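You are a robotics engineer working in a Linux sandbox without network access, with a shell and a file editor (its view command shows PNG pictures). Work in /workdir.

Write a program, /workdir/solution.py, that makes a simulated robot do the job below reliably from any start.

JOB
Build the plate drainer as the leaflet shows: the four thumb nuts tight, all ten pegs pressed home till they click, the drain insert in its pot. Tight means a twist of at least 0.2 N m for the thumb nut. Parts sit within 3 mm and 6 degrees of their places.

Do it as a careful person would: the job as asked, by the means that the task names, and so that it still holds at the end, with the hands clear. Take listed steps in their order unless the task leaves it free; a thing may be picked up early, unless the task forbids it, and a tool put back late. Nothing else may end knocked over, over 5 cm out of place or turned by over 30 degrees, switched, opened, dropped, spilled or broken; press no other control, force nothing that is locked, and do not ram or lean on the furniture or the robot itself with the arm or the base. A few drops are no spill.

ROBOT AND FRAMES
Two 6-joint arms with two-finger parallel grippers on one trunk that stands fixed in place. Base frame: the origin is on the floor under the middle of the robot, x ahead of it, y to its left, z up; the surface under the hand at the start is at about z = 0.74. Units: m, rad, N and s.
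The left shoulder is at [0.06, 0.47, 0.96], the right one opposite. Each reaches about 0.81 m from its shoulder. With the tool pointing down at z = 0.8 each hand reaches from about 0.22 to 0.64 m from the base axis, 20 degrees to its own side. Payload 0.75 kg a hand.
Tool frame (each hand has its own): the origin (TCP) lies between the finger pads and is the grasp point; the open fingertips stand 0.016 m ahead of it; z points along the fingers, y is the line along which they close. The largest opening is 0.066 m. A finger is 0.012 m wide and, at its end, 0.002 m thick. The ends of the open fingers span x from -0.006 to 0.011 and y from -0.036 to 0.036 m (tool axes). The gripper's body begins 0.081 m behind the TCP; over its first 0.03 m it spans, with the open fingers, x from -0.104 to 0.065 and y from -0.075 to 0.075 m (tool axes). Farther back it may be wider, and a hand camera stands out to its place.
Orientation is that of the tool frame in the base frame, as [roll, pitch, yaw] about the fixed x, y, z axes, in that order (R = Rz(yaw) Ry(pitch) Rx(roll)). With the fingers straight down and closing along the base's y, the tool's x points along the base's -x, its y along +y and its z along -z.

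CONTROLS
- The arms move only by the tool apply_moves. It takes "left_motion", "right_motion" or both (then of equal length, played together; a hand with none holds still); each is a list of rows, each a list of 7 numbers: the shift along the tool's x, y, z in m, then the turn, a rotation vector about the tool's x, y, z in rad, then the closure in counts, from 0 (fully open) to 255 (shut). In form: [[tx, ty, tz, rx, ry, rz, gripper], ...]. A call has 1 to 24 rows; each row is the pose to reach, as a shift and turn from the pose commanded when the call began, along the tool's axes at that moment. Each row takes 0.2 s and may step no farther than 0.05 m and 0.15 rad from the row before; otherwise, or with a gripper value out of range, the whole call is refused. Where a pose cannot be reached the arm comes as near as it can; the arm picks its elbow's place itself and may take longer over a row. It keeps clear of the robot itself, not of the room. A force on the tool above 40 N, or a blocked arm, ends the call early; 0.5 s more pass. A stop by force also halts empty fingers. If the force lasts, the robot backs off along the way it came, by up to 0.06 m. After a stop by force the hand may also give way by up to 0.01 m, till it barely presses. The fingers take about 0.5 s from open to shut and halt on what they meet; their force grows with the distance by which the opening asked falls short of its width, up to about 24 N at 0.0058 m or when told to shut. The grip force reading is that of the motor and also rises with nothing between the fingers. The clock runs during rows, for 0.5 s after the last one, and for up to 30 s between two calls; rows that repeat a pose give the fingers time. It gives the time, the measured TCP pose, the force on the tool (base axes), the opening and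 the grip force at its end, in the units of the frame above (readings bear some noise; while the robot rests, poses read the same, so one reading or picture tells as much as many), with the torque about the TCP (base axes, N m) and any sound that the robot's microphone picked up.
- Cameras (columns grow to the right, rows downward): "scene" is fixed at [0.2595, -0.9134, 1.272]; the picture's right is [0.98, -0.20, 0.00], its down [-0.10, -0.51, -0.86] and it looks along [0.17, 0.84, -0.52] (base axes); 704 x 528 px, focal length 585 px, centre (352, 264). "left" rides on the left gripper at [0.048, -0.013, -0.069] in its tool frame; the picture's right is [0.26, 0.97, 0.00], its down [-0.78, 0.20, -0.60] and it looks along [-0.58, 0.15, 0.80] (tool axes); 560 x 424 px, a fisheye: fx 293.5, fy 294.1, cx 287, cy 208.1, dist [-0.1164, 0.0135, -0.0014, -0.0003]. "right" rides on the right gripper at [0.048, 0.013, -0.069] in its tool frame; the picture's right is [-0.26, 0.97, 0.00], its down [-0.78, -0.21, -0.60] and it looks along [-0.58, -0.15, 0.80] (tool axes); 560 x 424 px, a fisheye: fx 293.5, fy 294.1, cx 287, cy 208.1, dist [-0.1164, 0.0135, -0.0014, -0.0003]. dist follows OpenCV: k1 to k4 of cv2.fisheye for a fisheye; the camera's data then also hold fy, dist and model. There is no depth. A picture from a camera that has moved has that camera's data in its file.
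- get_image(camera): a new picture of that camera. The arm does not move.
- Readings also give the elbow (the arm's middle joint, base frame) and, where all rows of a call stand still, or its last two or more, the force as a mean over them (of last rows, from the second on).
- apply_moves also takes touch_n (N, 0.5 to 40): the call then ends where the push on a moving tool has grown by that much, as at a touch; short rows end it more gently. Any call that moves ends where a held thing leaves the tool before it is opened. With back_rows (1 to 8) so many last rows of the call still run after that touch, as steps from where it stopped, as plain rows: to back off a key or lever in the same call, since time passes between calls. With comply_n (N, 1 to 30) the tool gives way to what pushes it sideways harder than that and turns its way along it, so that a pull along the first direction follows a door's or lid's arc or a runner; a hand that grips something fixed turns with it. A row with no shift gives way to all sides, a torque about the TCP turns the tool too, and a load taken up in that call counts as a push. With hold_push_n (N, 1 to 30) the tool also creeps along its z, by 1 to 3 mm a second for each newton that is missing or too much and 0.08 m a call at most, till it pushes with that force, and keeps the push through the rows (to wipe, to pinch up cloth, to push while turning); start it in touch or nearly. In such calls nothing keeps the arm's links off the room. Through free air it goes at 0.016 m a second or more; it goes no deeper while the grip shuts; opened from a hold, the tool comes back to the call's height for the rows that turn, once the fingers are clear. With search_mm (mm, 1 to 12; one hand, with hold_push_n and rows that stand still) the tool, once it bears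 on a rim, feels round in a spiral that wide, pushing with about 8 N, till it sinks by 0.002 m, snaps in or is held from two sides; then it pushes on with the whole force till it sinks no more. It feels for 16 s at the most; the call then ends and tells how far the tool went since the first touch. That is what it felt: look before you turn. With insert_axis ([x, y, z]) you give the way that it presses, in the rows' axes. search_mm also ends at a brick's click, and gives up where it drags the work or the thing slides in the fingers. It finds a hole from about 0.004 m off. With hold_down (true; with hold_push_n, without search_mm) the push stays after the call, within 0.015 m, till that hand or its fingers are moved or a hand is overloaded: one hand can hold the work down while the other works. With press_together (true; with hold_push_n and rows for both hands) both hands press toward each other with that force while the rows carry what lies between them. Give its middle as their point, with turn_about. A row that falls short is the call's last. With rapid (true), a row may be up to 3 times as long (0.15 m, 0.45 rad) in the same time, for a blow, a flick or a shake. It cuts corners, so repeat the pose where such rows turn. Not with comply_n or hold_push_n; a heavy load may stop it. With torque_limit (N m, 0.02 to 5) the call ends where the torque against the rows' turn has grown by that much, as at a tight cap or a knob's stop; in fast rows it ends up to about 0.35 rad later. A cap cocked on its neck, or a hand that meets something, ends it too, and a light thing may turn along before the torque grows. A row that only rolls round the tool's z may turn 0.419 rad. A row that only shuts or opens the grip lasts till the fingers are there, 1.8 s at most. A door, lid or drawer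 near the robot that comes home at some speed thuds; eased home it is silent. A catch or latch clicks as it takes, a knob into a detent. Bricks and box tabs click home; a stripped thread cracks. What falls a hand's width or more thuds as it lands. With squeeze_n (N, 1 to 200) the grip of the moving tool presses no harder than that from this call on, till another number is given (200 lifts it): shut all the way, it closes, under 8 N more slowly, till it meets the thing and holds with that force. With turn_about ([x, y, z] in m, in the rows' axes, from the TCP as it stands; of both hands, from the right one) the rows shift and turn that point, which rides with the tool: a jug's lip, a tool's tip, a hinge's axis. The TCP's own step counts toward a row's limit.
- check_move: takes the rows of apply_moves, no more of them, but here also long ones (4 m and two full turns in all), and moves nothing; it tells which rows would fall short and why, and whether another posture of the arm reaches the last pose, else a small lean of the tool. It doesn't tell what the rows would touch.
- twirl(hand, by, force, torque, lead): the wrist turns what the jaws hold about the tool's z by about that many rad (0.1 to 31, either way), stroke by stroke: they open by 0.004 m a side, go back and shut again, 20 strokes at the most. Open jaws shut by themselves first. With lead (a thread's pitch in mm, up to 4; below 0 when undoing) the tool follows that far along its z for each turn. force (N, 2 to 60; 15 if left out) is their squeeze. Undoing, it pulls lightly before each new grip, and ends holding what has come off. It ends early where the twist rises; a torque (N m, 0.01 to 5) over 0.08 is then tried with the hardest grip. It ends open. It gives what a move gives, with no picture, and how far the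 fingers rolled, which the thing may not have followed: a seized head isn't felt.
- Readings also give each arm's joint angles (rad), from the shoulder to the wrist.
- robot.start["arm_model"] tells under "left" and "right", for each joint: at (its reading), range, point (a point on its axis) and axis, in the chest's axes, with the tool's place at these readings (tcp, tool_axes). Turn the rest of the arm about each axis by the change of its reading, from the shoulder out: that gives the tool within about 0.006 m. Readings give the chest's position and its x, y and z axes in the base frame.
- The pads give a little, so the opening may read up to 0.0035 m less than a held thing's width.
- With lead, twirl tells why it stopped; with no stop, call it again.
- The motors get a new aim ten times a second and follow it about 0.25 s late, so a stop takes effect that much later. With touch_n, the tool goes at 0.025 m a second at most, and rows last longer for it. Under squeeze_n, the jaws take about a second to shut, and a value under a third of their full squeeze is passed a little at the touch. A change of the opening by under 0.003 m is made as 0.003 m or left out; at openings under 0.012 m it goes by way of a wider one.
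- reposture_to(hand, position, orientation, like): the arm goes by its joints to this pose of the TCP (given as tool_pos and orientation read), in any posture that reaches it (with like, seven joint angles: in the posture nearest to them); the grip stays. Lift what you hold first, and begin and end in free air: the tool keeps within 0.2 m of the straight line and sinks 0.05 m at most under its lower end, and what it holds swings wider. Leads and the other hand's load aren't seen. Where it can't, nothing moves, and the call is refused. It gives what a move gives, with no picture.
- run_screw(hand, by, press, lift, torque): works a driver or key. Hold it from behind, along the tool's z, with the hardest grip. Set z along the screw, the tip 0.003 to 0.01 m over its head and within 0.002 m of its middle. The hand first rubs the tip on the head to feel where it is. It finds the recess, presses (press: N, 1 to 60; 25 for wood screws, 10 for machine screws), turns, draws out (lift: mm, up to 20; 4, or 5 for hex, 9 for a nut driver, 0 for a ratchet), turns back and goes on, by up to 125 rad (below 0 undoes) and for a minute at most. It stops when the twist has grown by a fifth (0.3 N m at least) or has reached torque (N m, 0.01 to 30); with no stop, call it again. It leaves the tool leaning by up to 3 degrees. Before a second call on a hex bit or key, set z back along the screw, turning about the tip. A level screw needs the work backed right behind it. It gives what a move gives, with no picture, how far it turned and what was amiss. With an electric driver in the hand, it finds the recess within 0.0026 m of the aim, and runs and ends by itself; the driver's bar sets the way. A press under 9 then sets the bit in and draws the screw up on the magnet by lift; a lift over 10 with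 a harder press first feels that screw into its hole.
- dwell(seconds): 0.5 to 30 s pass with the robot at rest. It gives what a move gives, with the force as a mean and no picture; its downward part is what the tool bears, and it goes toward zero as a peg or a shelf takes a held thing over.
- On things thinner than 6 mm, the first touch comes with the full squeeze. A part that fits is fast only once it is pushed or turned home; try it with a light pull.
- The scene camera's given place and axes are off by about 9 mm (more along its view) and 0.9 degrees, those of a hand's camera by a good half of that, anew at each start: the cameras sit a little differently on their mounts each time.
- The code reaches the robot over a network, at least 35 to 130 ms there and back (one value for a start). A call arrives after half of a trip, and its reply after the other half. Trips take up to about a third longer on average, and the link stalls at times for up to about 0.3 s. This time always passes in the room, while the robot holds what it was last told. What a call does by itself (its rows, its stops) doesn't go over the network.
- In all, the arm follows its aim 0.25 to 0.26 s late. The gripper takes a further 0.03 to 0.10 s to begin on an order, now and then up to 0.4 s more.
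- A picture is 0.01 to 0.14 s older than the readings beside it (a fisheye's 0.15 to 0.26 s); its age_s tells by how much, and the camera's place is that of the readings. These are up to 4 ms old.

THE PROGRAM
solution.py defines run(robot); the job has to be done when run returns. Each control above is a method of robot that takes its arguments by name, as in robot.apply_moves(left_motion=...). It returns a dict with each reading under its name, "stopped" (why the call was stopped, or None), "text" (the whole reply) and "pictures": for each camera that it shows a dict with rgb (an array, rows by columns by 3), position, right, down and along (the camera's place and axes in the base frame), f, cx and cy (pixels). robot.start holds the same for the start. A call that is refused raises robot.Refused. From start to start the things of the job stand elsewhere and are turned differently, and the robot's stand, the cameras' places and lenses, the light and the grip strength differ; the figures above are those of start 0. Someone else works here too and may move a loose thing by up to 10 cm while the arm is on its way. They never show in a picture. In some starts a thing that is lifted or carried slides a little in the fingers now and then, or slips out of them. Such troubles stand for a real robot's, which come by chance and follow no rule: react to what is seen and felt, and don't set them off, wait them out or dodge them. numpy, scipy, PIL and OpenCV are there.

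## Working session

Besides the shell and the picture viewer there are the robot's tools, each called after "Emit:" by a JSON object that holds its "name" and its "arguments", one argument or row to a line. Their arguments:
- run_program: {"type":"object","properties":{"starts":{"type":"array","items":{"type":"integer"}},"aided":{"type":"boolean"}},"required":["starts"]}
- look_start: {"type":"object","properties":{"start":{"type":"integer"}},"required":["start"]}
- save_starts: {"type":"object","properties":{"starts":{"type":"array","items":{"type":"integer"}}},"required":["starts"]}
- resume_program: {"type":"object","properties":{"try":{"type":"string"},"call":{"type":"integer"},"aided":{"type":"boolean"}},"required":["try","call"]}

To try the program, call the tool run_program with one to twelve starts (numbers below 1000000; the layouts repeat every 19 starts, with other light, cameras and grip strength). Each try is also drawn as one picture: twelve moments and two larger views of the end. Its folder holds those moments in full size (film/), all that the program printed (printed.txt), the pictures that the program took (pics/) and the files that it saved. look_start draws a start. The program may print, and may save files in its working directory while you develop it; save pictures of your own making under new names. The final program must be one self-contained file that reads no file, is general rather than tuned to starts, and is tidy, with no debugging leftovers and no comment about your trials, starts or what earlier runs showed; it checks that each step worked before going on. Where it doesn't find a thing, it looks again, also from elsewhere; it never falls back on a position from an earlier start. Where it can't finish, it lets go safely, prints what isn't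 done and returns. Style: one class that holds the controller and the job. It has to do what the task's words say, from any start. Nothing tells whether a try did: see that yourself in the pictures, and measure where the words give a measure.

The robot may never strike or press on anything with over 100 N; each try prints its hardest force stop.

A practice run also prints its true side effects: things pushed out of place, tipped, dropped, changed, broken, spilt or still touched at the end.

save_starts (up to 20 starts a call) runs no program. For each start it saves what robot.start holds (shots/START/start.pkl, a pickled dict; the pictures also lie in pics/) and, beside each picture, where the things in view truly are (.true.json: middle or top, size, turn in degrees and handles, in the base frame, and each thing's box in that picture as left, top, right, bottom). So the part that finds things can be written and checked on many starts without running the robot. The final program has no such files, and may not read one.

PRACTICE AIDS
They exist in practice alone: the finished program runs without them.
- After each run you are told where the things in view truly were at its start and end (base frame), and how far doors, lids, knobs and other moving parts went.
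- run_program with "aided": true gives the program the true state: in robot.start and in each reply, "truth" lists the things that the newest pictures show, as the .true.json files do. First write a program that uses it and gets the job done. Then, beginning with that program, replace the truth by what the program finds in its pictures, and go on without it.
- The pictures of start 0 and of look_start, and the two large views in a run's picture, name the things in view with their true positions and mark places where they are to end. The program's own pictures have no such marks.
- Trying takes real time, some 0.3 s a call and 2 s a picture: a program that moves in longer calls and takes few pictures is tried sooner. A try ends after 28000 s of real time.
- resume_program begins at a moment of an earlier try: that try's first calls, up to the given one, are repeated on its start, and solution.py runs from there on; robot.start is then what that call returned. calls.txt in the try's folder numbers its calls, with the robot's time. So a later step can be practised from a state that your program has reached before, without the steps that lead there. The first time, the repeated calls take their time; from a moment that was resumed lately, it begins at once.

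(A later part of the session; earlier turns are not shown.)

```bash
cd /workdir; cat src/c_vision.py src/d_find.py
```

```text
# ---------------------------------------------------------------- pictures

# Per look: the colour mix whose step locates an edge, and the log-colour mix
# in which the inside has to exceed the outside, with the excess that is enough.
LOOKS = {
    "grey": ((-1, 0, 1), (-1, 0, 1), 0.15),
    "white": (None, (-1, 0, 1), 0.10),
    "green": ((-1, 1, 0), (-1, 1, 0), 0.12),
    "hole": ((-1, 0, 0), (-1, 0, 0), 0.20),
    "bright": ((0.3, 0.3, 0.4), (0, 0, 1), 0.20),
    "wood": (None, (1, 0, -1), 0.10),
    "any": (None, None, 0),
}


def pixels(lens, points):
    """Where points in a fisheye camera's frame fall in its picture."""
    off_axis = np.hypot(points[..., 0], points[..., 1]) + 1e-12
    angle = np.minimum(np.arctan2(off_axis, points[..., 2]), 1.5)
    square = angle * angle
    k = lens["dist"]
    scale = angle * (1 + square * (k[0] + square * (k[1] + square * (k[2] + square * k[3]))))
    scale /= off_axis
    return np.stack([lens["cx"] + lens["f"] * scale * points[..., 0],
                     lens["cy"] + lens["fy"] * scale * points[..., 1]], -1)


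def sample(image, places, border=0):
    return cv2.remap(image, places.astype(np.float32), None, cv2.INTER_LINEAR,
                     borderMode=cv2.BORDER_CONSTANT, borderValue=border)


def outline(part, seen_from, spacing):
    """Points along a piece's silhouette in the camera's frame, with outward normals."""
    corners = carry(seen_from, part.points)
    ranges = size(corners)
    sights = corners / ranges[:, None]
    middle = unit(sights.mean(0))
    across = unit(np.array([middle[2], 0, -middle[0]]))
    plane = sights @ np.c_[across, np.cross(middle, across)]
    plane /= np.maximum(sights @ middle, 0.05)[:, None]
    first = cv2.convexHull(plane.astype(np.float32), returnPoints=False)[:, 0]
    second = np.roll(first, -1)
    lengths = size(sights[second] - sights[first]) + 1e-9
    ends = np.cumsum(lengths)
    count = int(np.clip(ends[-1] / spacing, 12, 240))
    along = (np.arange(count) + 0.5) * ends[-1] / count
    side = np.searchsorted(ends, along)
    rest = (ends[side] - along) / lengths[side]
    first, second = first[side], second[side]
    near, far = rest / ranges[first], (1 - rest) / ranges[second]
    points = (near[:, None] * corners[first] + far[:, None] * corners[second])
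    normals = unit(np.cross(sights[first], sights[second]))
    return points / (near + far)[:, None], -normals * np.sign(normals @ middle)[:, None]


def paint(image, lens, seen_from, part, value, margin=2):
    """Fills a piece's silhouette."""
    if carry(seen_from, part.points)[:, 2].max() > 0:
        points, normals = outline(part, seen_from, 0.02)
        border = pixels(lens, unit(points) + normals * margin / lens["f"])
        cv2.fillPoly(image, [np.round(border).astype(np.int32)], float(value))


def cover_up(view, things):
    """Marks where things lie in a view, each piece by the height of its top."""
    view.cover = view.hand.copy()
    layers = [(carry(thing.pose, part.points)[:, 2].max(), inverse(view.camera) @ thing.pose, part)
              for thing in things for part in SHAPES[thing.kind] if part.solid]
    for top, seen_from, part in sorted(layers, key=lambda layer: layer[0]):
        paint(view.cover, view.lens, seen_from, part, top)
    np.maximum(view.cover, view.hand, out=view.cover)


def edge_profiles(view, parts, pose, reach):
    """How much like its edge the picture looks across each visible point of the outline."""
    seen_from = inverse(view.camera) @ pose
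    focal = view.lens["f"]
    steps = np.arange(-reach - 3, reach + 4) / focal
    found = []
    for index, part in enumerate(parts):
        if not part.look:
            continue
        if part.facing:
            centre = carry(seen_from, part.points.mean(0))
            if -part.facing * unit(centre) @ seen_from[:3, 2] < 0.25:
                continue
        points, normals = outline(part, seen_from, 4 / focal)
        world = carry(view.camera, points)
        sights = unit(points)
        places = pixels(view.lens, sights[:, None] + steps[:, None] * normals[:, None])
        cover = sample(view.cover, places, 9.0)
        shown = cover[:, reach + 3] < world[:, 2] + 0.004
        if not shown.any():
            continue
        colour = sample(view.rgb, places[shown])
        sums = np.cumsum(np.pad(colour, ((0, 0), (1, 0), (0, 0))), 1)
        inside, outside = (sums[:, 3:-4] - sums[:, :-7]) / 3, (sums[:, 7:] - sums[:, 4:-3]) / 3
        drop = colour[:, 2:-4] - colour[:, 4:-2]
        locate, test, enough = LOOKS[part.look]
        strength = size(drop) / 1.7 if locate is None else np.maximum(drop @ locate, 0)
        strength /= (inside + outside).mean(-1) / 2 + 15
        if test is not None:
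            strength *= np.clip(np.log((inside + 6) / (outside + 6)) @ test / enough, 0, 1)
        strength *= cover[shown][:, 3:-3] < 5
        turned = normals[shown] @ view.camera[:3, :3].T * (focal / size(points[shown]))[:, None]
        slopes = np.c_[turned, np.cross(world[shown] - pose[:3, 3], turned)]
        found.append((strength, slopes, np.full(len(slopes), part.weight),
                      np.full(len(slopes), index), places[shown][:, 3:-3]))
    return found


def best_edges(strength, expected, spread):
    """Per profile, the strongest edge near the expected offset: its offset and its certainty."""
    reach = strength.shape[1] // 2
    offsets = np.arange(-reach + 1, reach)
    before, here, after = strength[:, :-2], strength[:, 1:-1], strength[:, 2:]
    peaks = here * ((here >= before) & (here > after))
    best = np.argmax(peaks * np.exp(-0.5 * ((offsets - expected[:, None]) / spread) ** 2), 1)
    rows = np.arange(len(best))
    before, here, after = before[rows, best], here[rows, best], after[rows, best]
    fine = np.clip(0.5 * (after - before) / np.maximum(2 * here - before - after, 1e-6), -0.5, 0.5)
    peak = peaks[rows, best]
    return offsets[best] + fine, peak ** 2 / (peak ** 2 + 0.05 ** 2)


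def lever(arm):
    """Restates a nudge about one point as a nudge about another that lies so far from it."""
    return np.block([[np.eye(3), np.cross(np.eye(3), arm).T], [np.zeros((3, 3)), np.eye(3)]])


def fit(parts, pose, views, doubt, reaches=(10, 6, 4), about=None):
    """Fits a shape's pose to the edges in some views, from a guess with the given doubt."""
    spread = lever(np.zeros(3) if about is None else about - pose[:3, 3]) / np.array(doubt)[:, None]
    guess, prior = pose, spread.T @ spread
    result = Record(pose=pose, score=0.0, count=0, info=prior, scores=np.zeros(len(parts)))
    for stage, reach in enumerate(reaches):
        found = [row for view in views for row in edge_profiles(view, parts, pose, reach)]
        if not found:
            return result
        strength, slopes, weight, index, places = (np.concatenate(column) for column in zip(*found))
        step, earlier = np.zeros(6), gap(guess, pose)
        last = stage == len(reaches) - 1
        for spread in np.geomspace(reach * 0.7, 1.5 if last else reach * 0.3, 5):
            offset, certainty = best_edges(strength, slopes @ step, spread)
            for _ in range(2):
                miss = offset - slopes @ step
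                trust = weight * certainty / (1 + (2 * miss / spread) ** 2) ** 2 / spread ** 2
                info = slopes.T * trust @ slopes
                step = np.linalg.solve(info + prior, slopes.T @ (trust * offset) - prior @ earlier)
        pose = nudged(pose, step)
    miss = offset - slopes @ step
    match = certainty * np.exp(-0.5 * (miss / 1.2) ** 2)
    counts = np.bincount(index, minlength=len(parts))
    return Record(pose=pose, score=match @ weight / weight.sum(), count=len(match), info=info + prior,
                  scores=np.bincount(index, match, len(parts)) / np.maximum(counts, 1),
                  places=places, offset=offset, miss=miss, match=match, index=index, trust=trust)


def flatten(view, image, height, xs, ys):
    """A picture as seen from straight above, on a level plane; rows run along x."""
    grid = np.stack(np.broadcast_arrays(xs[:, None], ys[None, :], height), -1)
    places = pixels(view.lens, carry(inverse(view.camera), grid))
    return sample(image, places), sample(view.cover, places, 9.0) < height


def tint(view, mix):
    return (np.log(view.rgb + 6) @ np.float32(mix)).astype(np.float32)


def box_kernel(length, width, yaw, cell, span):
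    reach = np.arange(-span, span + 1) * cell
    along = reach[:, None] * np.cos(yaw) + reach * np.sin(yaw)
    across = reach * np.cos(yaw) - reach[:, None] * np.sin(yaw)
    kernel = (np.clip((length / 2 - np.abs(along)) / cell + 0.5, 0, 1)
              * np.clip((width / 2 - np.abs(across)) / cell + 0.5, 0, 1))
    return kernel.astype(np.float32)


def under(image, kernel):
    return cv2.filter2D(image.astype(np.float32), -1, kernel, borderType=cv2.BORDER_CONSTANT)


def spot_base(view, around, span, swing):
    """The likeliest level pose of the grey base on the wooden top, near a guess."""
    cell = 0.004
    steps = np.arange(-0.2 - span, 0.2 + span, cell)
    xs, ys = around[0, 3] + steps, around[1, 3] + steps
    warmth, shown = flatten(view, tint(view, (1, 0, -1)), TABLE + 0.008, xs, ys)
    if shown.sum() < 500:
        return None
    grey = np.clip(np.percentile(warmth[shown], 75) - warmth - 0.15, 0, 0.3) * shown
    near = (np.abs(steps) < span)[:, None] & (np.abs(steps) < span)
    best, place = 0.08, None
    for yaw in heading(around[:, 0]) + np.arange(-swing, swing + 0.01, 0.04):
        inner, edge, outer = (box_kernel(0.335 + more, 0.170 + more, yaw, cell, 52)
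                              for more in (-0.05, 0, 0.035))
        means = [under(grey, band) / (under(shown, band) + 0.15 * band.sum())
                 for band in (edge - 0.8 * inner, outer - edge)]
        score = (means[0] - means[1]) * near
        i, j = np.unravel_index(score.argmax(), score.shape)
        if score[i, j] > best:
            best, place = score[i, j], frame((xs[i], ys[j], TABLE), rot(UP * yaw))
    return place


def find_fingers(views, mount):
    """Where the open fingers are seen, against where the camera's given mount would put them."""
    stack = np.array([view.rgb for view in views])
    warmth = np.square(np.maximum(stack[..., :1] - stack[..., 2:], 1))
    steady = [Record(lens=views[0].lens, rgb=(stack * warmth).sum(0) / warmth.sum(0), camera=mount,
                     cover=np.maximum(views[0].blank, -0.034))]
    parts, doubt = finger_shape(0.066), [0.008] * 3 + [0.006] * 3
    tries = [fit(parts, shift(x, y, z), steady, doubt, (16, 8, 4))
             for x in (-0.007, 0, 0.007) for y in (-0.004, 0.004) for z in (-0.007, 0, 0.007)]
    return max(tries, key=lambda found: found.score)


# ---------------------------------------------------------------- finding things

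CELL = 0.003
XS, YS = np.arange(0.15, 0.85, CELL), np.arange(-0.72, 0.72, CELL)
WARM, GREEN, COOL, PALE, DARK = (1, 0, -1), (-0.8, 1, -0.2), (-1, 0, 1), (-1, 1, 0), (-1, 0, 0)

# How things stand out from above: tint, height, length, width, and the band round them.
# Under DARK, the length is that between the two stud holes.
SIGNS = {
    "pot": [(GREEN, 0.785, 0.075, 0.075, 0.030), (GREEN, 0.760, 0.060, 0.060, 0.030)],
    "peg": [(GREEN, 0.827, 0.009, 0.009, 0.008), (GREEN, 0.752, 0.011, 0.011, 0.008)],
    "nut": [(GREEN, 0.753, 0.018, 0.018, 0.012), (GREEN, 0.787, 0.018, 0.018, 0.012)],
    "rail": [(DARK, 0.767, 0.208, 0.006, 0.006), (DARK, 0.758, 0.208, 0.006, 0.006),
             (WARM, 0.759, 0.240, 0.030, 0.010)],
    "bearer": [(DARK, 0.757, 0.090, 0.006, 0.006), (DARK, 0.766, 0.090, 0.006, 0.006),
               (WARM, 0.755, 0.128, 0.028, 0.010)],
    "insert": [(COOL, 0.750, 0.040, 0.040, 0.015), (COOL, 0.756, 0.100, 0.012, 0.015)],
    "board": [(PALE, 0.750, 0.310, 0.200, 0.020), (COOL, 0.750, 0.310, 0.200, 0.020)],
}


def top_view(views, mix, height):
    """The tint of a level plane as all views together show it, and where it is shown."""
    total, weights = np.zeros((2, len(XS), len(YS)), np.float32)
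    for view in views:
        x, y, z = view.camera[:3, 3]
        rows, columns = np.abs(XS - x) < 0.42, np.abs(YS - y) < 0.42
        image, shown = flatten(view, tint(view, mix), height, XS[rows], YS[columns])
        ranges = (XS[rows, None] - x) ** 2 + (YS[columns] - y) ** 2 + (z - height) ** 2
        weight = shown * (z - height) ** 2 / ranges ** 2 * (ranges < 0.25)
        total[np.ix_(rows, columns)] += weight * image
        weights[np.ix_(rows, columns)] += weight
    return total / (weights + 1e-3), weights > 0.5


def patches(image, shown, length, width, band, count):
    """Places and headings of the plain oblongs that stand out most on all their sides."""
    best, headings = np.zeros((2,) + image.shape)
    span = int((np.hypot(length, width) / 2 + 2 * band) / CELL)
    steps = np.arange(-span, span + 1)
    layers = np.dstack([shown, image * shown, image ** 2 * shown])
    for yaw in np.arange(0, np.pi, 0.016 / length) if length > width else [0.0]:
        inner = box_kernel(length, width, yaw, CELL, span)
        area, inside, square = np.moveaxis(under(layers, inner / inner.sum()), -1, 0)
        inside, square = inside / (area + 1e-4), square / (area + 1e-4)
        drops = []
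        for turn, sides in ((0, (length + 2 * band, width)), (np.pi / 2, (length, width + 2 * band))):
            flanks = box_kernel(*sides, yaw, CELL, span) - inner
            ahead = steps[:, None] * np.cos(yaw + turn) + steps * np.sin(yaw + turn) > 0
            for flank in (flanks * ahead, flanks * ~ahead):
                seen, total = np.moveaxis(under(layers[..., :2], flank / flank.sum()), -1, 0)
                drops.append((inside * seen - total) / (seen + 0.05))
        score = np.average(np.sort(drops, 0), 0, (3, 3, 1, 0)) * np.clip(2 * area - 0.4, 0, 1)
        if length > width:
            score /= 1 + 8 * np.sqrt(np.abs(square - inside ** 2))
        headings[score > best] = yaw
        np.maximum(best, score, out=best)
    found = []
    while len(found) < count and best.max() > 0.01:
        i, j = np.unravel_index(best.argmax(), best.shape)
        yaw = headings[i, j]
        found.append((XS[i], YS[j], yaw))
        along = (XS[:, None] - XS[i]) * np.cos(yaw) + (YS - YS[j]) * np.sin(yaw)
        across = (YS - YS[j]) * np.cos(yaw) - (XS[:, None] - XS[i]) * np.sin(yaw)
        best[(np.abs(along) < 0.6 * length + 0.005) & (np.abs(across) < 0.6 * width + 0.005)] = 0
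    return found


def likely_places(views, count, mix, height, length, width, band):
    image, shown = top_view(views, mix, height)
    if not shown.any():
        return []
    if mix is DARK:
        holes = np.array(patches(image, shown, width, width, band, 80)).reshape(-1, 3)
        return [(*(one + other)[:2] / 2, heading(one - other)) for index, one in enumerate(holes)
                for other in holes[:index] if abs(size(one - other) - length) < 0.0045][:count + 25]
    if mix is not PALE:
        image = np.maximum(image, np.median(image[shown]))
    return patches(image, shown, length, width, band, count + 8)


def postures(kind, x, y, yaw, height):
    """The ways in which a part may lie at a place, the usual one first."""
    facing = rot(UP * yaw)
    if kind in ("bearer", "rail"):
        return [frame((x, y, height), facing @ rot((roll, pitch, 0))) @ shift(z=-0.008)
                for roll, pitch in [(0, 0), (0, 0.1), (0, -0.1), (0.4, 0), (-0.4, 0)]] + [
            frame((x, y, height), facing @ rot((side * np.pi / 2, 0, 0))) for side in (1, -1)]
    if kind == "board":
        return [frame((x, y, TABLE + 0.005), facing)]
    if kind == "insert" and height > 0.753:
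        return [frame((x, y, 0.758), facing @ rot(UP * end) @ rot((0, 1.75, 0))) for end in (0, np.pi)]
    if kind == "peg" and height < 0.8:
        return [frame((x, y, height), rot(UP * a) @ rot((0, np.pi / 2, 0))) @ shift(z=-0.034)
                for a in np.arange(0, 6.2, np.pi / 12)]
    seen_at = {"insert": -0.048, "peg": 0.034, "nut": 0.002, "pot": height - 0.785}[kind]
    tilts = {"nut": (0.7, np.pi / 2, np.pi), "peg": ()}.get(kind, (0.25,))
    return [frame((x, y, height), rot(tilt * np.array([np.cos(a), np.sin(a), 0]))) @ shift(z=-seen_at)
            for tilt in (0,) + tilts for a in (np.arange(0, 6.2, np.pi / 4) if tilt % np.pi else [0])]


def views_of(views, point, count):
    """The views that show a point from nearest."""
    shown = []
    for view in views:
        seen = carry(inverse(view.camera), point)
        cover = sample(view.cover, pixels(view.lens, seen)[None, None], 9.0)[0, 0]
        if seen[2] > 0 and cover < point[2] + 0.02:
            shown.append(view)
    return sorted(shown, key=lambda view: size(view.camera[:3, 3] - point))[:count]


def best_posture(kind, guesses, views):
    """The best fit from several guesses. Lying level is preferred where it fits about as well."""
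    reaches = (24, 14, 8, 4) if kind == "pot" else (9, 5, 4)
    height = 0.002 if kind == "board" else 0.005
    best, level = None, bool(lean(guesses[0]) < 0.01)
    for index, guess in enumerate(guesses[:level] + guesses * (kind != "board")):
        tilt = 0.01 if level and index == 0 else 0.1 if kind in ("rail", "peg") else 0.2
        result = fit(SHAPES[kind], guess, views, [0.008, 0.008, height, tilt, tilt, 0.1], reaches)
        result.score -= 0.04 * (level and index > 0)
        if best is None or result.score > best.score:
            best = result
        if best.score > 0.76 or (index == 1 and best.score < 0.12):
            break
    return best


def discover(kind, count, views, known):
    """Up to so many new things of a kind, given those that are known."""
    def is_new(result):
        if kind == "board" and abs(result.pose[1, 3]) < 0.15:
            return False
        return result.count > 20 and underside(kind, result.pose) > TABLE - 0.006 and all(
            size(result.pose[:3, 3] - other.pose[:3, 3]) > (0.15 if kind == "board" else 0.014)
            for other in known + found if other.kind != "base" and (other.kind == "board") == (kind == "board"))

    found, doubtful = [], []
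    for sign in SIGNS[kind]:
        for view in views:
            cover_up(view, known + found)
        for x, y, yaw in likely_places(views, count, *sign):
            near = views_of(views, np.array([x, y, sign[1]]), 5)
            result = best_posture(kind, postures(kind, x, y, yaw, sign[1]), near)
            LOG.append((kind, result.score, result.count, result.pose))
            if result.score > 0.56 and is_new(result):
                found.append(Record(kind=kind, pose=result.pose, seat=None, score=result.score))
                if len(found) == count:
                    return found
            else:
                doubtful.append(result)
    for result in sorted(doubtful, key=lambda result: -result.score):
        if len(found) < count and result.score > 0.4 and is_new(result):
            found.append(Record(kind=kind, pose=result.pose, seat=None, score=result.score))
    return found


def table_bounds(views, middle):
    """How far ahead the wooden top begins, and the line on which the leaflet stands at its back."""
    warmth = top_view(views, WARM, TABLE)[0]
    rises, xs = warmth[4:] - warmth[:-4], XS[2:-2]
    edge = xs[np.argmax(np.median(rises[:, np.abs(YS - middle) < 0.3], 1) * (xs < 0.42))]
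    behind = np.abs(xs - edge - 0.4) < 0.05
    sides = middle + np.linspace(-0.15, 0.15, 6)
    feet = [xs[np.argmin(np.median(rises[:, np.abs(YS - y) < 0.03], 1) * behind)] for y in sides]
    slope, start = siegelslopes(feet, sides)
    return edge, slope, start
```

```bash
cd /workdir; cat src/e_plan.py
```

```text
# ---------------------------------------------------------------- planning

GRID = 0.002
GRID_X, GRID_Y = np.meshgrid(np.arange(0, 1, GRID), np.arange(-0.8, 0.8, GRID), indexing="ij")
FINGERS = np.vstack([skin([part], 0.003 if part.look else 0.009) for part in finger_shape(1e-6)])
BODY = skin([piece(block(0.169, 0.15, 0.03, (-0.0195, 0, -0.096))),
             piece(block(0.14, 0.09, 0.06, (0.03, 0, -0.135))),
             piece(block(0.09, 0.09, 0.12, (0, 0, -0.18)))], 0.015)

# Per kind: width between the pads, height of the grip on the part, how far out on the
# fingers it may lie, tilts of the hand (below zero the camera is low), shifts along a bar.
HOLDS = {
    "bearer": (0.026, 0.002, (0.010, 0.013), (0, 0.26, -0.26, 0.52, -0.52, -0.75), (0, 0.02, -0.02)),
    "rail": (0.028, 0.002, (0.009, 0.013), (0, 0.26, -0.26, 0.52, -0.52, -0.75), (0, 0.025, -0.025)),
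    "nut": (0.0256, 0.002, (0.0105, 0.013), (0, 0.26, -0.26, 0.52, -0.52, 0.8, -0.8, 1.1, -1.1), (0,)),
    "peg": (0.0116, 0.031, (0.003, 0.013), (0, 0.26, -0.26, -0.52, -0.7, -0.87), (0,)),
    "pot": (0.056, 0.028, (0.0,), (0, 0.26, -0.26, 0.52, -0.52, -0.75), (0,)),
    "insert": (0.015, 0.042, (0.008, 0.013), (0, 0.26, -0.26, 0.52, -0.52, -0.75, -0.95), (0,)),
}

# Per kind: the lean from which it falls back upright, and the level patch that it needs.
FOOTING = {"bearer": (0.87, 0.14, 0.038), "rail": (0.87, 0.25, 0.04), "nut": (0.8, 0.022, 0.022),
           "peg": (0.0, 0.11, 0.025), "pot": (0.3, 0.07, 0.07), "insert": (0.3, 0.062, 0.062)}


def cells(points):
    return (np.clip((points[..., 0] / GRID + 0.5).astype(int), 0, GRID_X.shape[0] - 1),
            np.clip(((points[..., 1] + 0.8) / GRID + 0.5).astype(int), 0, GRID_X.shape[1] - 1))


def disc(radius):
    return cv2.getStructuringElement(cv2.MORPH_ELLIPSE, (2 * round(radius / GRID) + 1,) * 2)


def relief(ground, things):
    """The height of everything on the table, as it is and with margins round it."""
    heights = ground.copy()
    for thing in things:
        points = carry(thing.pose, SKINS[thing.kind])
        np.maximum.at(heights, cells(points), points[:, 2])
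    heights = cv2.morphologyEx(heights, cv2.MORPH_CLOSE, np.ones((3, 3)))
    return Record(heights=heights, tight=cv2.dilate(heights, disc(0.002)),
                  easy=cv2.dilate(heights, disc(0.006)), wide=cv2.dilate(heights, disc(0.016)))


def clearance(heights, poses, points):
    """For each pose, how high its lowest point stays over the relief."""
    world = points @ poses[:, :3, :3].transpose(0, 2, 1) + poses[:, None, :3, 3]
    return (world[..., 2] - heights[cells(world)]).min(1)


def fingers(opening):
    return FINGERS + np.outer(np.sign(FINGERS[:, 1]), (0, opening / 2, 0))


def wrist_strain(stretch, uprightness):
    """The cost of a long reach and of a leaning hand."""
    cost = (np.maximum(stretch - 0.53, 0) / 0.035) ** 2 + 3 * (1 - uprightness)
    return np.where((stretch < 0.586) & (stretch > 0.15) & (uprightness > 0.55), cost, np.inf)


def strain(arm, poses):
    """The cost of holding each tool pose; infinite where it is out of reach."""
    joints, stretch = backward(inverse(arm.root) @ poses)
    _, shoulder, elbow, forearm, wrist, roll = (joints - arm.offsets).T
    cost = (wrist_strain(stretch, -poses[:, 2, 2]) + (np.maximum(0.6 - wrist, 0) / 0.25) ** 2
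            + 0.5 * forearm ** 2 + 0.03 * roll ** 2)
    return np.where((shoulder < 1.15) & (elbow < 2.9) & (np.abs(forearm) < 2) & (wrist > 0.25)
                    & (wrist < 2.05) & (np.abs(roll) < 2.8), cost, np.inf)


def cheapest(arm, poses, opening, land, extra=0.0):
    """The cost and the index of the best tool pose that is in reach and touches nothing."""
    cost = strain(arm, poses) + extra
    points = fingers(opening)
    best = (np.inf, 0)
    for index in np.argsort(cost):
        if not cost[index] < best[0]:
            break
        pose = poses[index:index + 1]
        if clearance(land.wide, pose, BODY)[0] > 0.008 and clearance(land.tight, pose, points)[0] > 0.0015:
            best = min(best, (cost[index] + 1.5 * (clearance(land.easy, pose, points)[0] < 0.001), index))
    return best


def grips(kind):
    """The tool poses, in a part's frame, in which the hand may hold it."""
    width, height, depths, tilts, shifts = HOLDS[kind]
    sides = [(0, width, height)] + [(roll, 0.017, 0.006) for roll in (np.pi / 2, -np.pi / 2) if kind not in ROUND]
    for (roll, width, height), tilt, depth, along, spare in product(sides, tilts, depths, shifts, (0.018, 0.01)):
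        twirls = kind == "nut" and tilt == 0
        tool = (spin(x=roll) @ shift(along, 0, height) @ spin(y=tilt) @ frame(axes=DOWN)
                @ shift(0 if twirls else -0.004, 0, -depth))
        yield Record(tool=tool, width=width, opening=min(width + spare, 0.066), family=(roll, tilt),
                     seats=twirls or (kind != "nut" and roll == 0),
                     cost=(depth > depths[0]) * 0.7 + (spare < 0.018) * 0.7 + abs(along) * 25 + (tilt > 0) * 0.3)


def turnings(kind):
    """The turns about a part's own axis that leave it the same."""
    return np.array([spin(z=yaw) for yaw in np.arange(0, 6.28, np.pi / 12 if kind in ROUND else np.pi)])


GRIPS = {kind: list(grips(kind)) for kind in HOLDS}
TURNINGS = {kind: turnings(kind) for kind in HOLDS}


def ways(arms, kind, pose, land, choice, askew=False):
    """For each arm and each family of the chosen grips, the cheapest way to hold a part at a pose.

    Askew, the hand may also come at it leaning sideways: the pads turn the part as they shut.
    """
    slack = np.array([0, 0.14, -0.14, 0.28, -0.28] if askew and kind in ("bearer", "rail", "nut") else [0])
    leans = np.array([shift(z=0.01) @ spin(x=angle) @ shift(z=-0.01) for angle in slack])
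    turned = TURNINGS[kind]
    best = {}
    for arm in arms:
        for grip in choice(arm):
            key = (arm.name, grip.family)
            if key in best and best[key].cost <= grip.cost + best[key].strain:
                continue
            tools = ((turned @ grip.tool)[:, None] @ leans).reshape(-1, 4, 4)
            cost, index = cheapest(arm, pose @ tools, grip.opening, land, np.tile(8 * np.abs(slack), len(turned)))
            if cost + grip.cost < (best[key].cost if key in best else np.inf):
                best[key] = Record(arm=arm, grip=grip, tool=tools[index], cost=cost + grip.cost,
                                   strain=strain(arm, pose @ tools[index:index + 1])[0],
                                   held=inverse(turned[index // len(slack)] @ grip.tool))
    return sorted(best.values(), key=lambda way: way.cost)


def endings(arms, kind, goal, land):
    """Per arm, the grips with which a part can be seated at a goal, each with the cost of that added."""
    found = {arm.name: [] for arm in arms}
    for arm, grip in product(arms, GRIPS[kind]):
        if grip.seats:
            tools = goal @ TURNINGS[kind] @ grip.tool
            cost = cheapest(arm, tools, grip.width + 0.008, land)[0]
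            if cost < np.inf:
                found[arm.name].append(Record(**{**vars(grip), "cost": grip.cost + 1.5 * cost}))
    return {name: sorted(some, key=lambda grip: grip.cost) for name, some in found.items()}


def route(arm, goal, land, points):
    """A way to a tool pose, straight in the joints and lifted as far as the relief asks."""
    start, end = backward(inverse(arm.root) @ np.array([arm.pose, goal]))[0]
    trial = forward(np.linspace(start, end, 12))
    rows = sum(max(size(step[:3]) / 0.04, size(step[3:]) / 0.13) for step in map(gap, trial, trial[1:]))
    count = int(rows) + 1
    poses = arm.root @ forward(np.linspace(start, end, 3 * count + 1))
    need = poses[:, 2, 3] + np.maximum(0.018 - clearance(land.wide, poses, points), 0)
    need = maximum_filter1d(need, 5)
    poses[:, 2, 3] = np.minimum(np.maximum.accumulate(need), np.maximum.accumulate(need[::-1])[::-1])
    for pose in poses:
        wrist = pose[:3, 3] - HAND * pose[:3, 2] - arm.root[:3, 3]
        room = np.sqrt(max(0.597 ** 2 - wrist[2] ** 2, 0.01))
        pose[:2, 3] -= wrist[:2] * max(1 - room / size(wrist[:2]), 0)
    return [*poses[::3], goal]


def level_spots(land, allowed, length, width, yaw):
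    """Well spread places where a patch of this size lies level: x, y, height, and how cramped each is."""
    heights = np.where(allowed, land.heights, 9.0).astype(np.float32)[::2, ::2]
    span = int(np.hypot(length, width) / (4 * GRID)) + 1
    patch = disc(length / 4) if length == width else (box_kernel(length, width, yaw, 2 * GRID, span) > 0.5)
    top, bottom = (extreme(heights, patch.astype(np.uint8)) for extreme in (cv2.dilate, cv2.erode))
    level = (top - bottom < 0.0025) & (top < TABLE + 0.045)
    margin = np.minimum(cv2.distanceTransform(level.astype(np.uint8), cv2.DIST_L2, 3) * 2 * GRID, 0.05)
    blocks = margin[:245, :399].reshape(35, 7, 57, 7).transpose(0, 2, 1, 3).reshape(35, 57, 49)
    rows, columns = np.nonzero(blocks.max(-1) > 0)
    inner = blocks.argmax(-1)[rows, columns]
    i, j = 7 * rows + inner // 7, 7 * columns + inner % 7
    return np.c_[GRID_X[2 * i, 2 * j], GRID_Y[2 * i, 2 * j], top[i, j], 3 * (1 - margin[i, j] / 0.05) ** 2]


def rough_strain(arm, spots, tools):
    """For each spot and each tool pose relative to it, the part of the strain that needs no joints."""
    wrists = tools[:, :3, 3] - HAND * tools[:, :3, 2] - arm.root[:3, 3]
    return wrist_strain(size(spots[:, None, :3] + wrists), -tools[:, 2, 2])


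def attitudes(thing):
    """How a part may be put down: its axes when let go and once it has settled, and a cost."""
    axes, axis = thing.pose[:3, :3], thing.pose[:3, 2]
    tilt = np.arccos(np.clip(axis[2], -1, 1))
    righting = unit(np.cross(axis, UP))
    upright = rot(righting * tilt) @ axes
    limit = FOOTING[thing.kind][0]
    found = [(rot(righting * (tilt - left)) @ axes, upright, 5 * left)
             for left in (0, limit / 2, limit) if limit > 0 and left < tilt + 0.01]
    return found + [(axes, axes, 0.0)] * bool(tilt > limit)


def staging(arms, thing, takes, ends, land, allowed):
    """Ways to put a part down elsewhere, the most promising first.

    They are ranked by how well the grips that are to follow could then take it.
    """
    kind, plans = thing.kind, []
    for axes, settled, handicap in attitudes(thing):
        lying = lean(settled) > 0.1
        length, width = FOOTING[kind][1:] if not (lying and kind == "insert") else (0.13, 0.06)
        axis = settled[:, 2] if lying and kind in ROUND else settled[:, 0]
        follow = {arm.name: [grip for grip in ends[arm.name] if grip.opening > grip.width + 0.012 or kind == "pot"]
                  for arm in arms}
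        if lying and kind in ("nut", "bearer", "rail"):
            follow = {arm.name: [grip for grip in GRIPS[kind] if grip.cost < 0.5 and not grip.seats
                                 and abs(grip.family[1]) < 0.9] for arm in arms}
            handicap += 12
        spots = None
        for yaw in np.arange(0, 6.28, np.pi / 8):
            if spots is None or length > width:
                spots = level_spots(land, allowed, length, width, heading(axis) + yaw)
            released, rested = (resting(kind, (0, 0), rot(UP * yaw) @ some, 0) for some in (axes, settled))
            put = np.array([rough_strain(take.arm, spots, (released @ inverse(take.held))[None])[:, 0] + take.cost
                            for take in takes])
            then = np.full(len(spots), 30.0)
            for arm in arms:
                families = {grip.family: grip for grip in follow[arm.name][::-1]}
                for grip in families.values():
                    tools = rested @ TURNINGS[kind][::2 if kind in ROUND else 1] @ grip.tool
                    tools = tools[np.abs(tools[:, 2, 1]) < 0.3]
                    if len(tools):
                        then = np.minimum(then, rough_strain(arm, spots, tools).min(1) + grip.cost)
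            total = put + then + handicap + spots[:, 3] + 3 * size(spots[:, :2] - thing.pose[:2, 3])
            for index in np.argsort(total, None)[:150]:
                take, spot = np.unravel_index(index, total.shape)
                if total[take, spot] < np.inf:
                    there = shift(*spots[spot, :3])
                    plans.append(Record(rank=total[take, spot], take=takes[take], released=there @ released,
                                        rested=there @ rested, direct=handicap < 12,
                                        cost=total[take, spot] - put[take, spot] - then[spot] + takes[take].cost))
    return sorted(plans, key=lambda plan: plan.rank)
```

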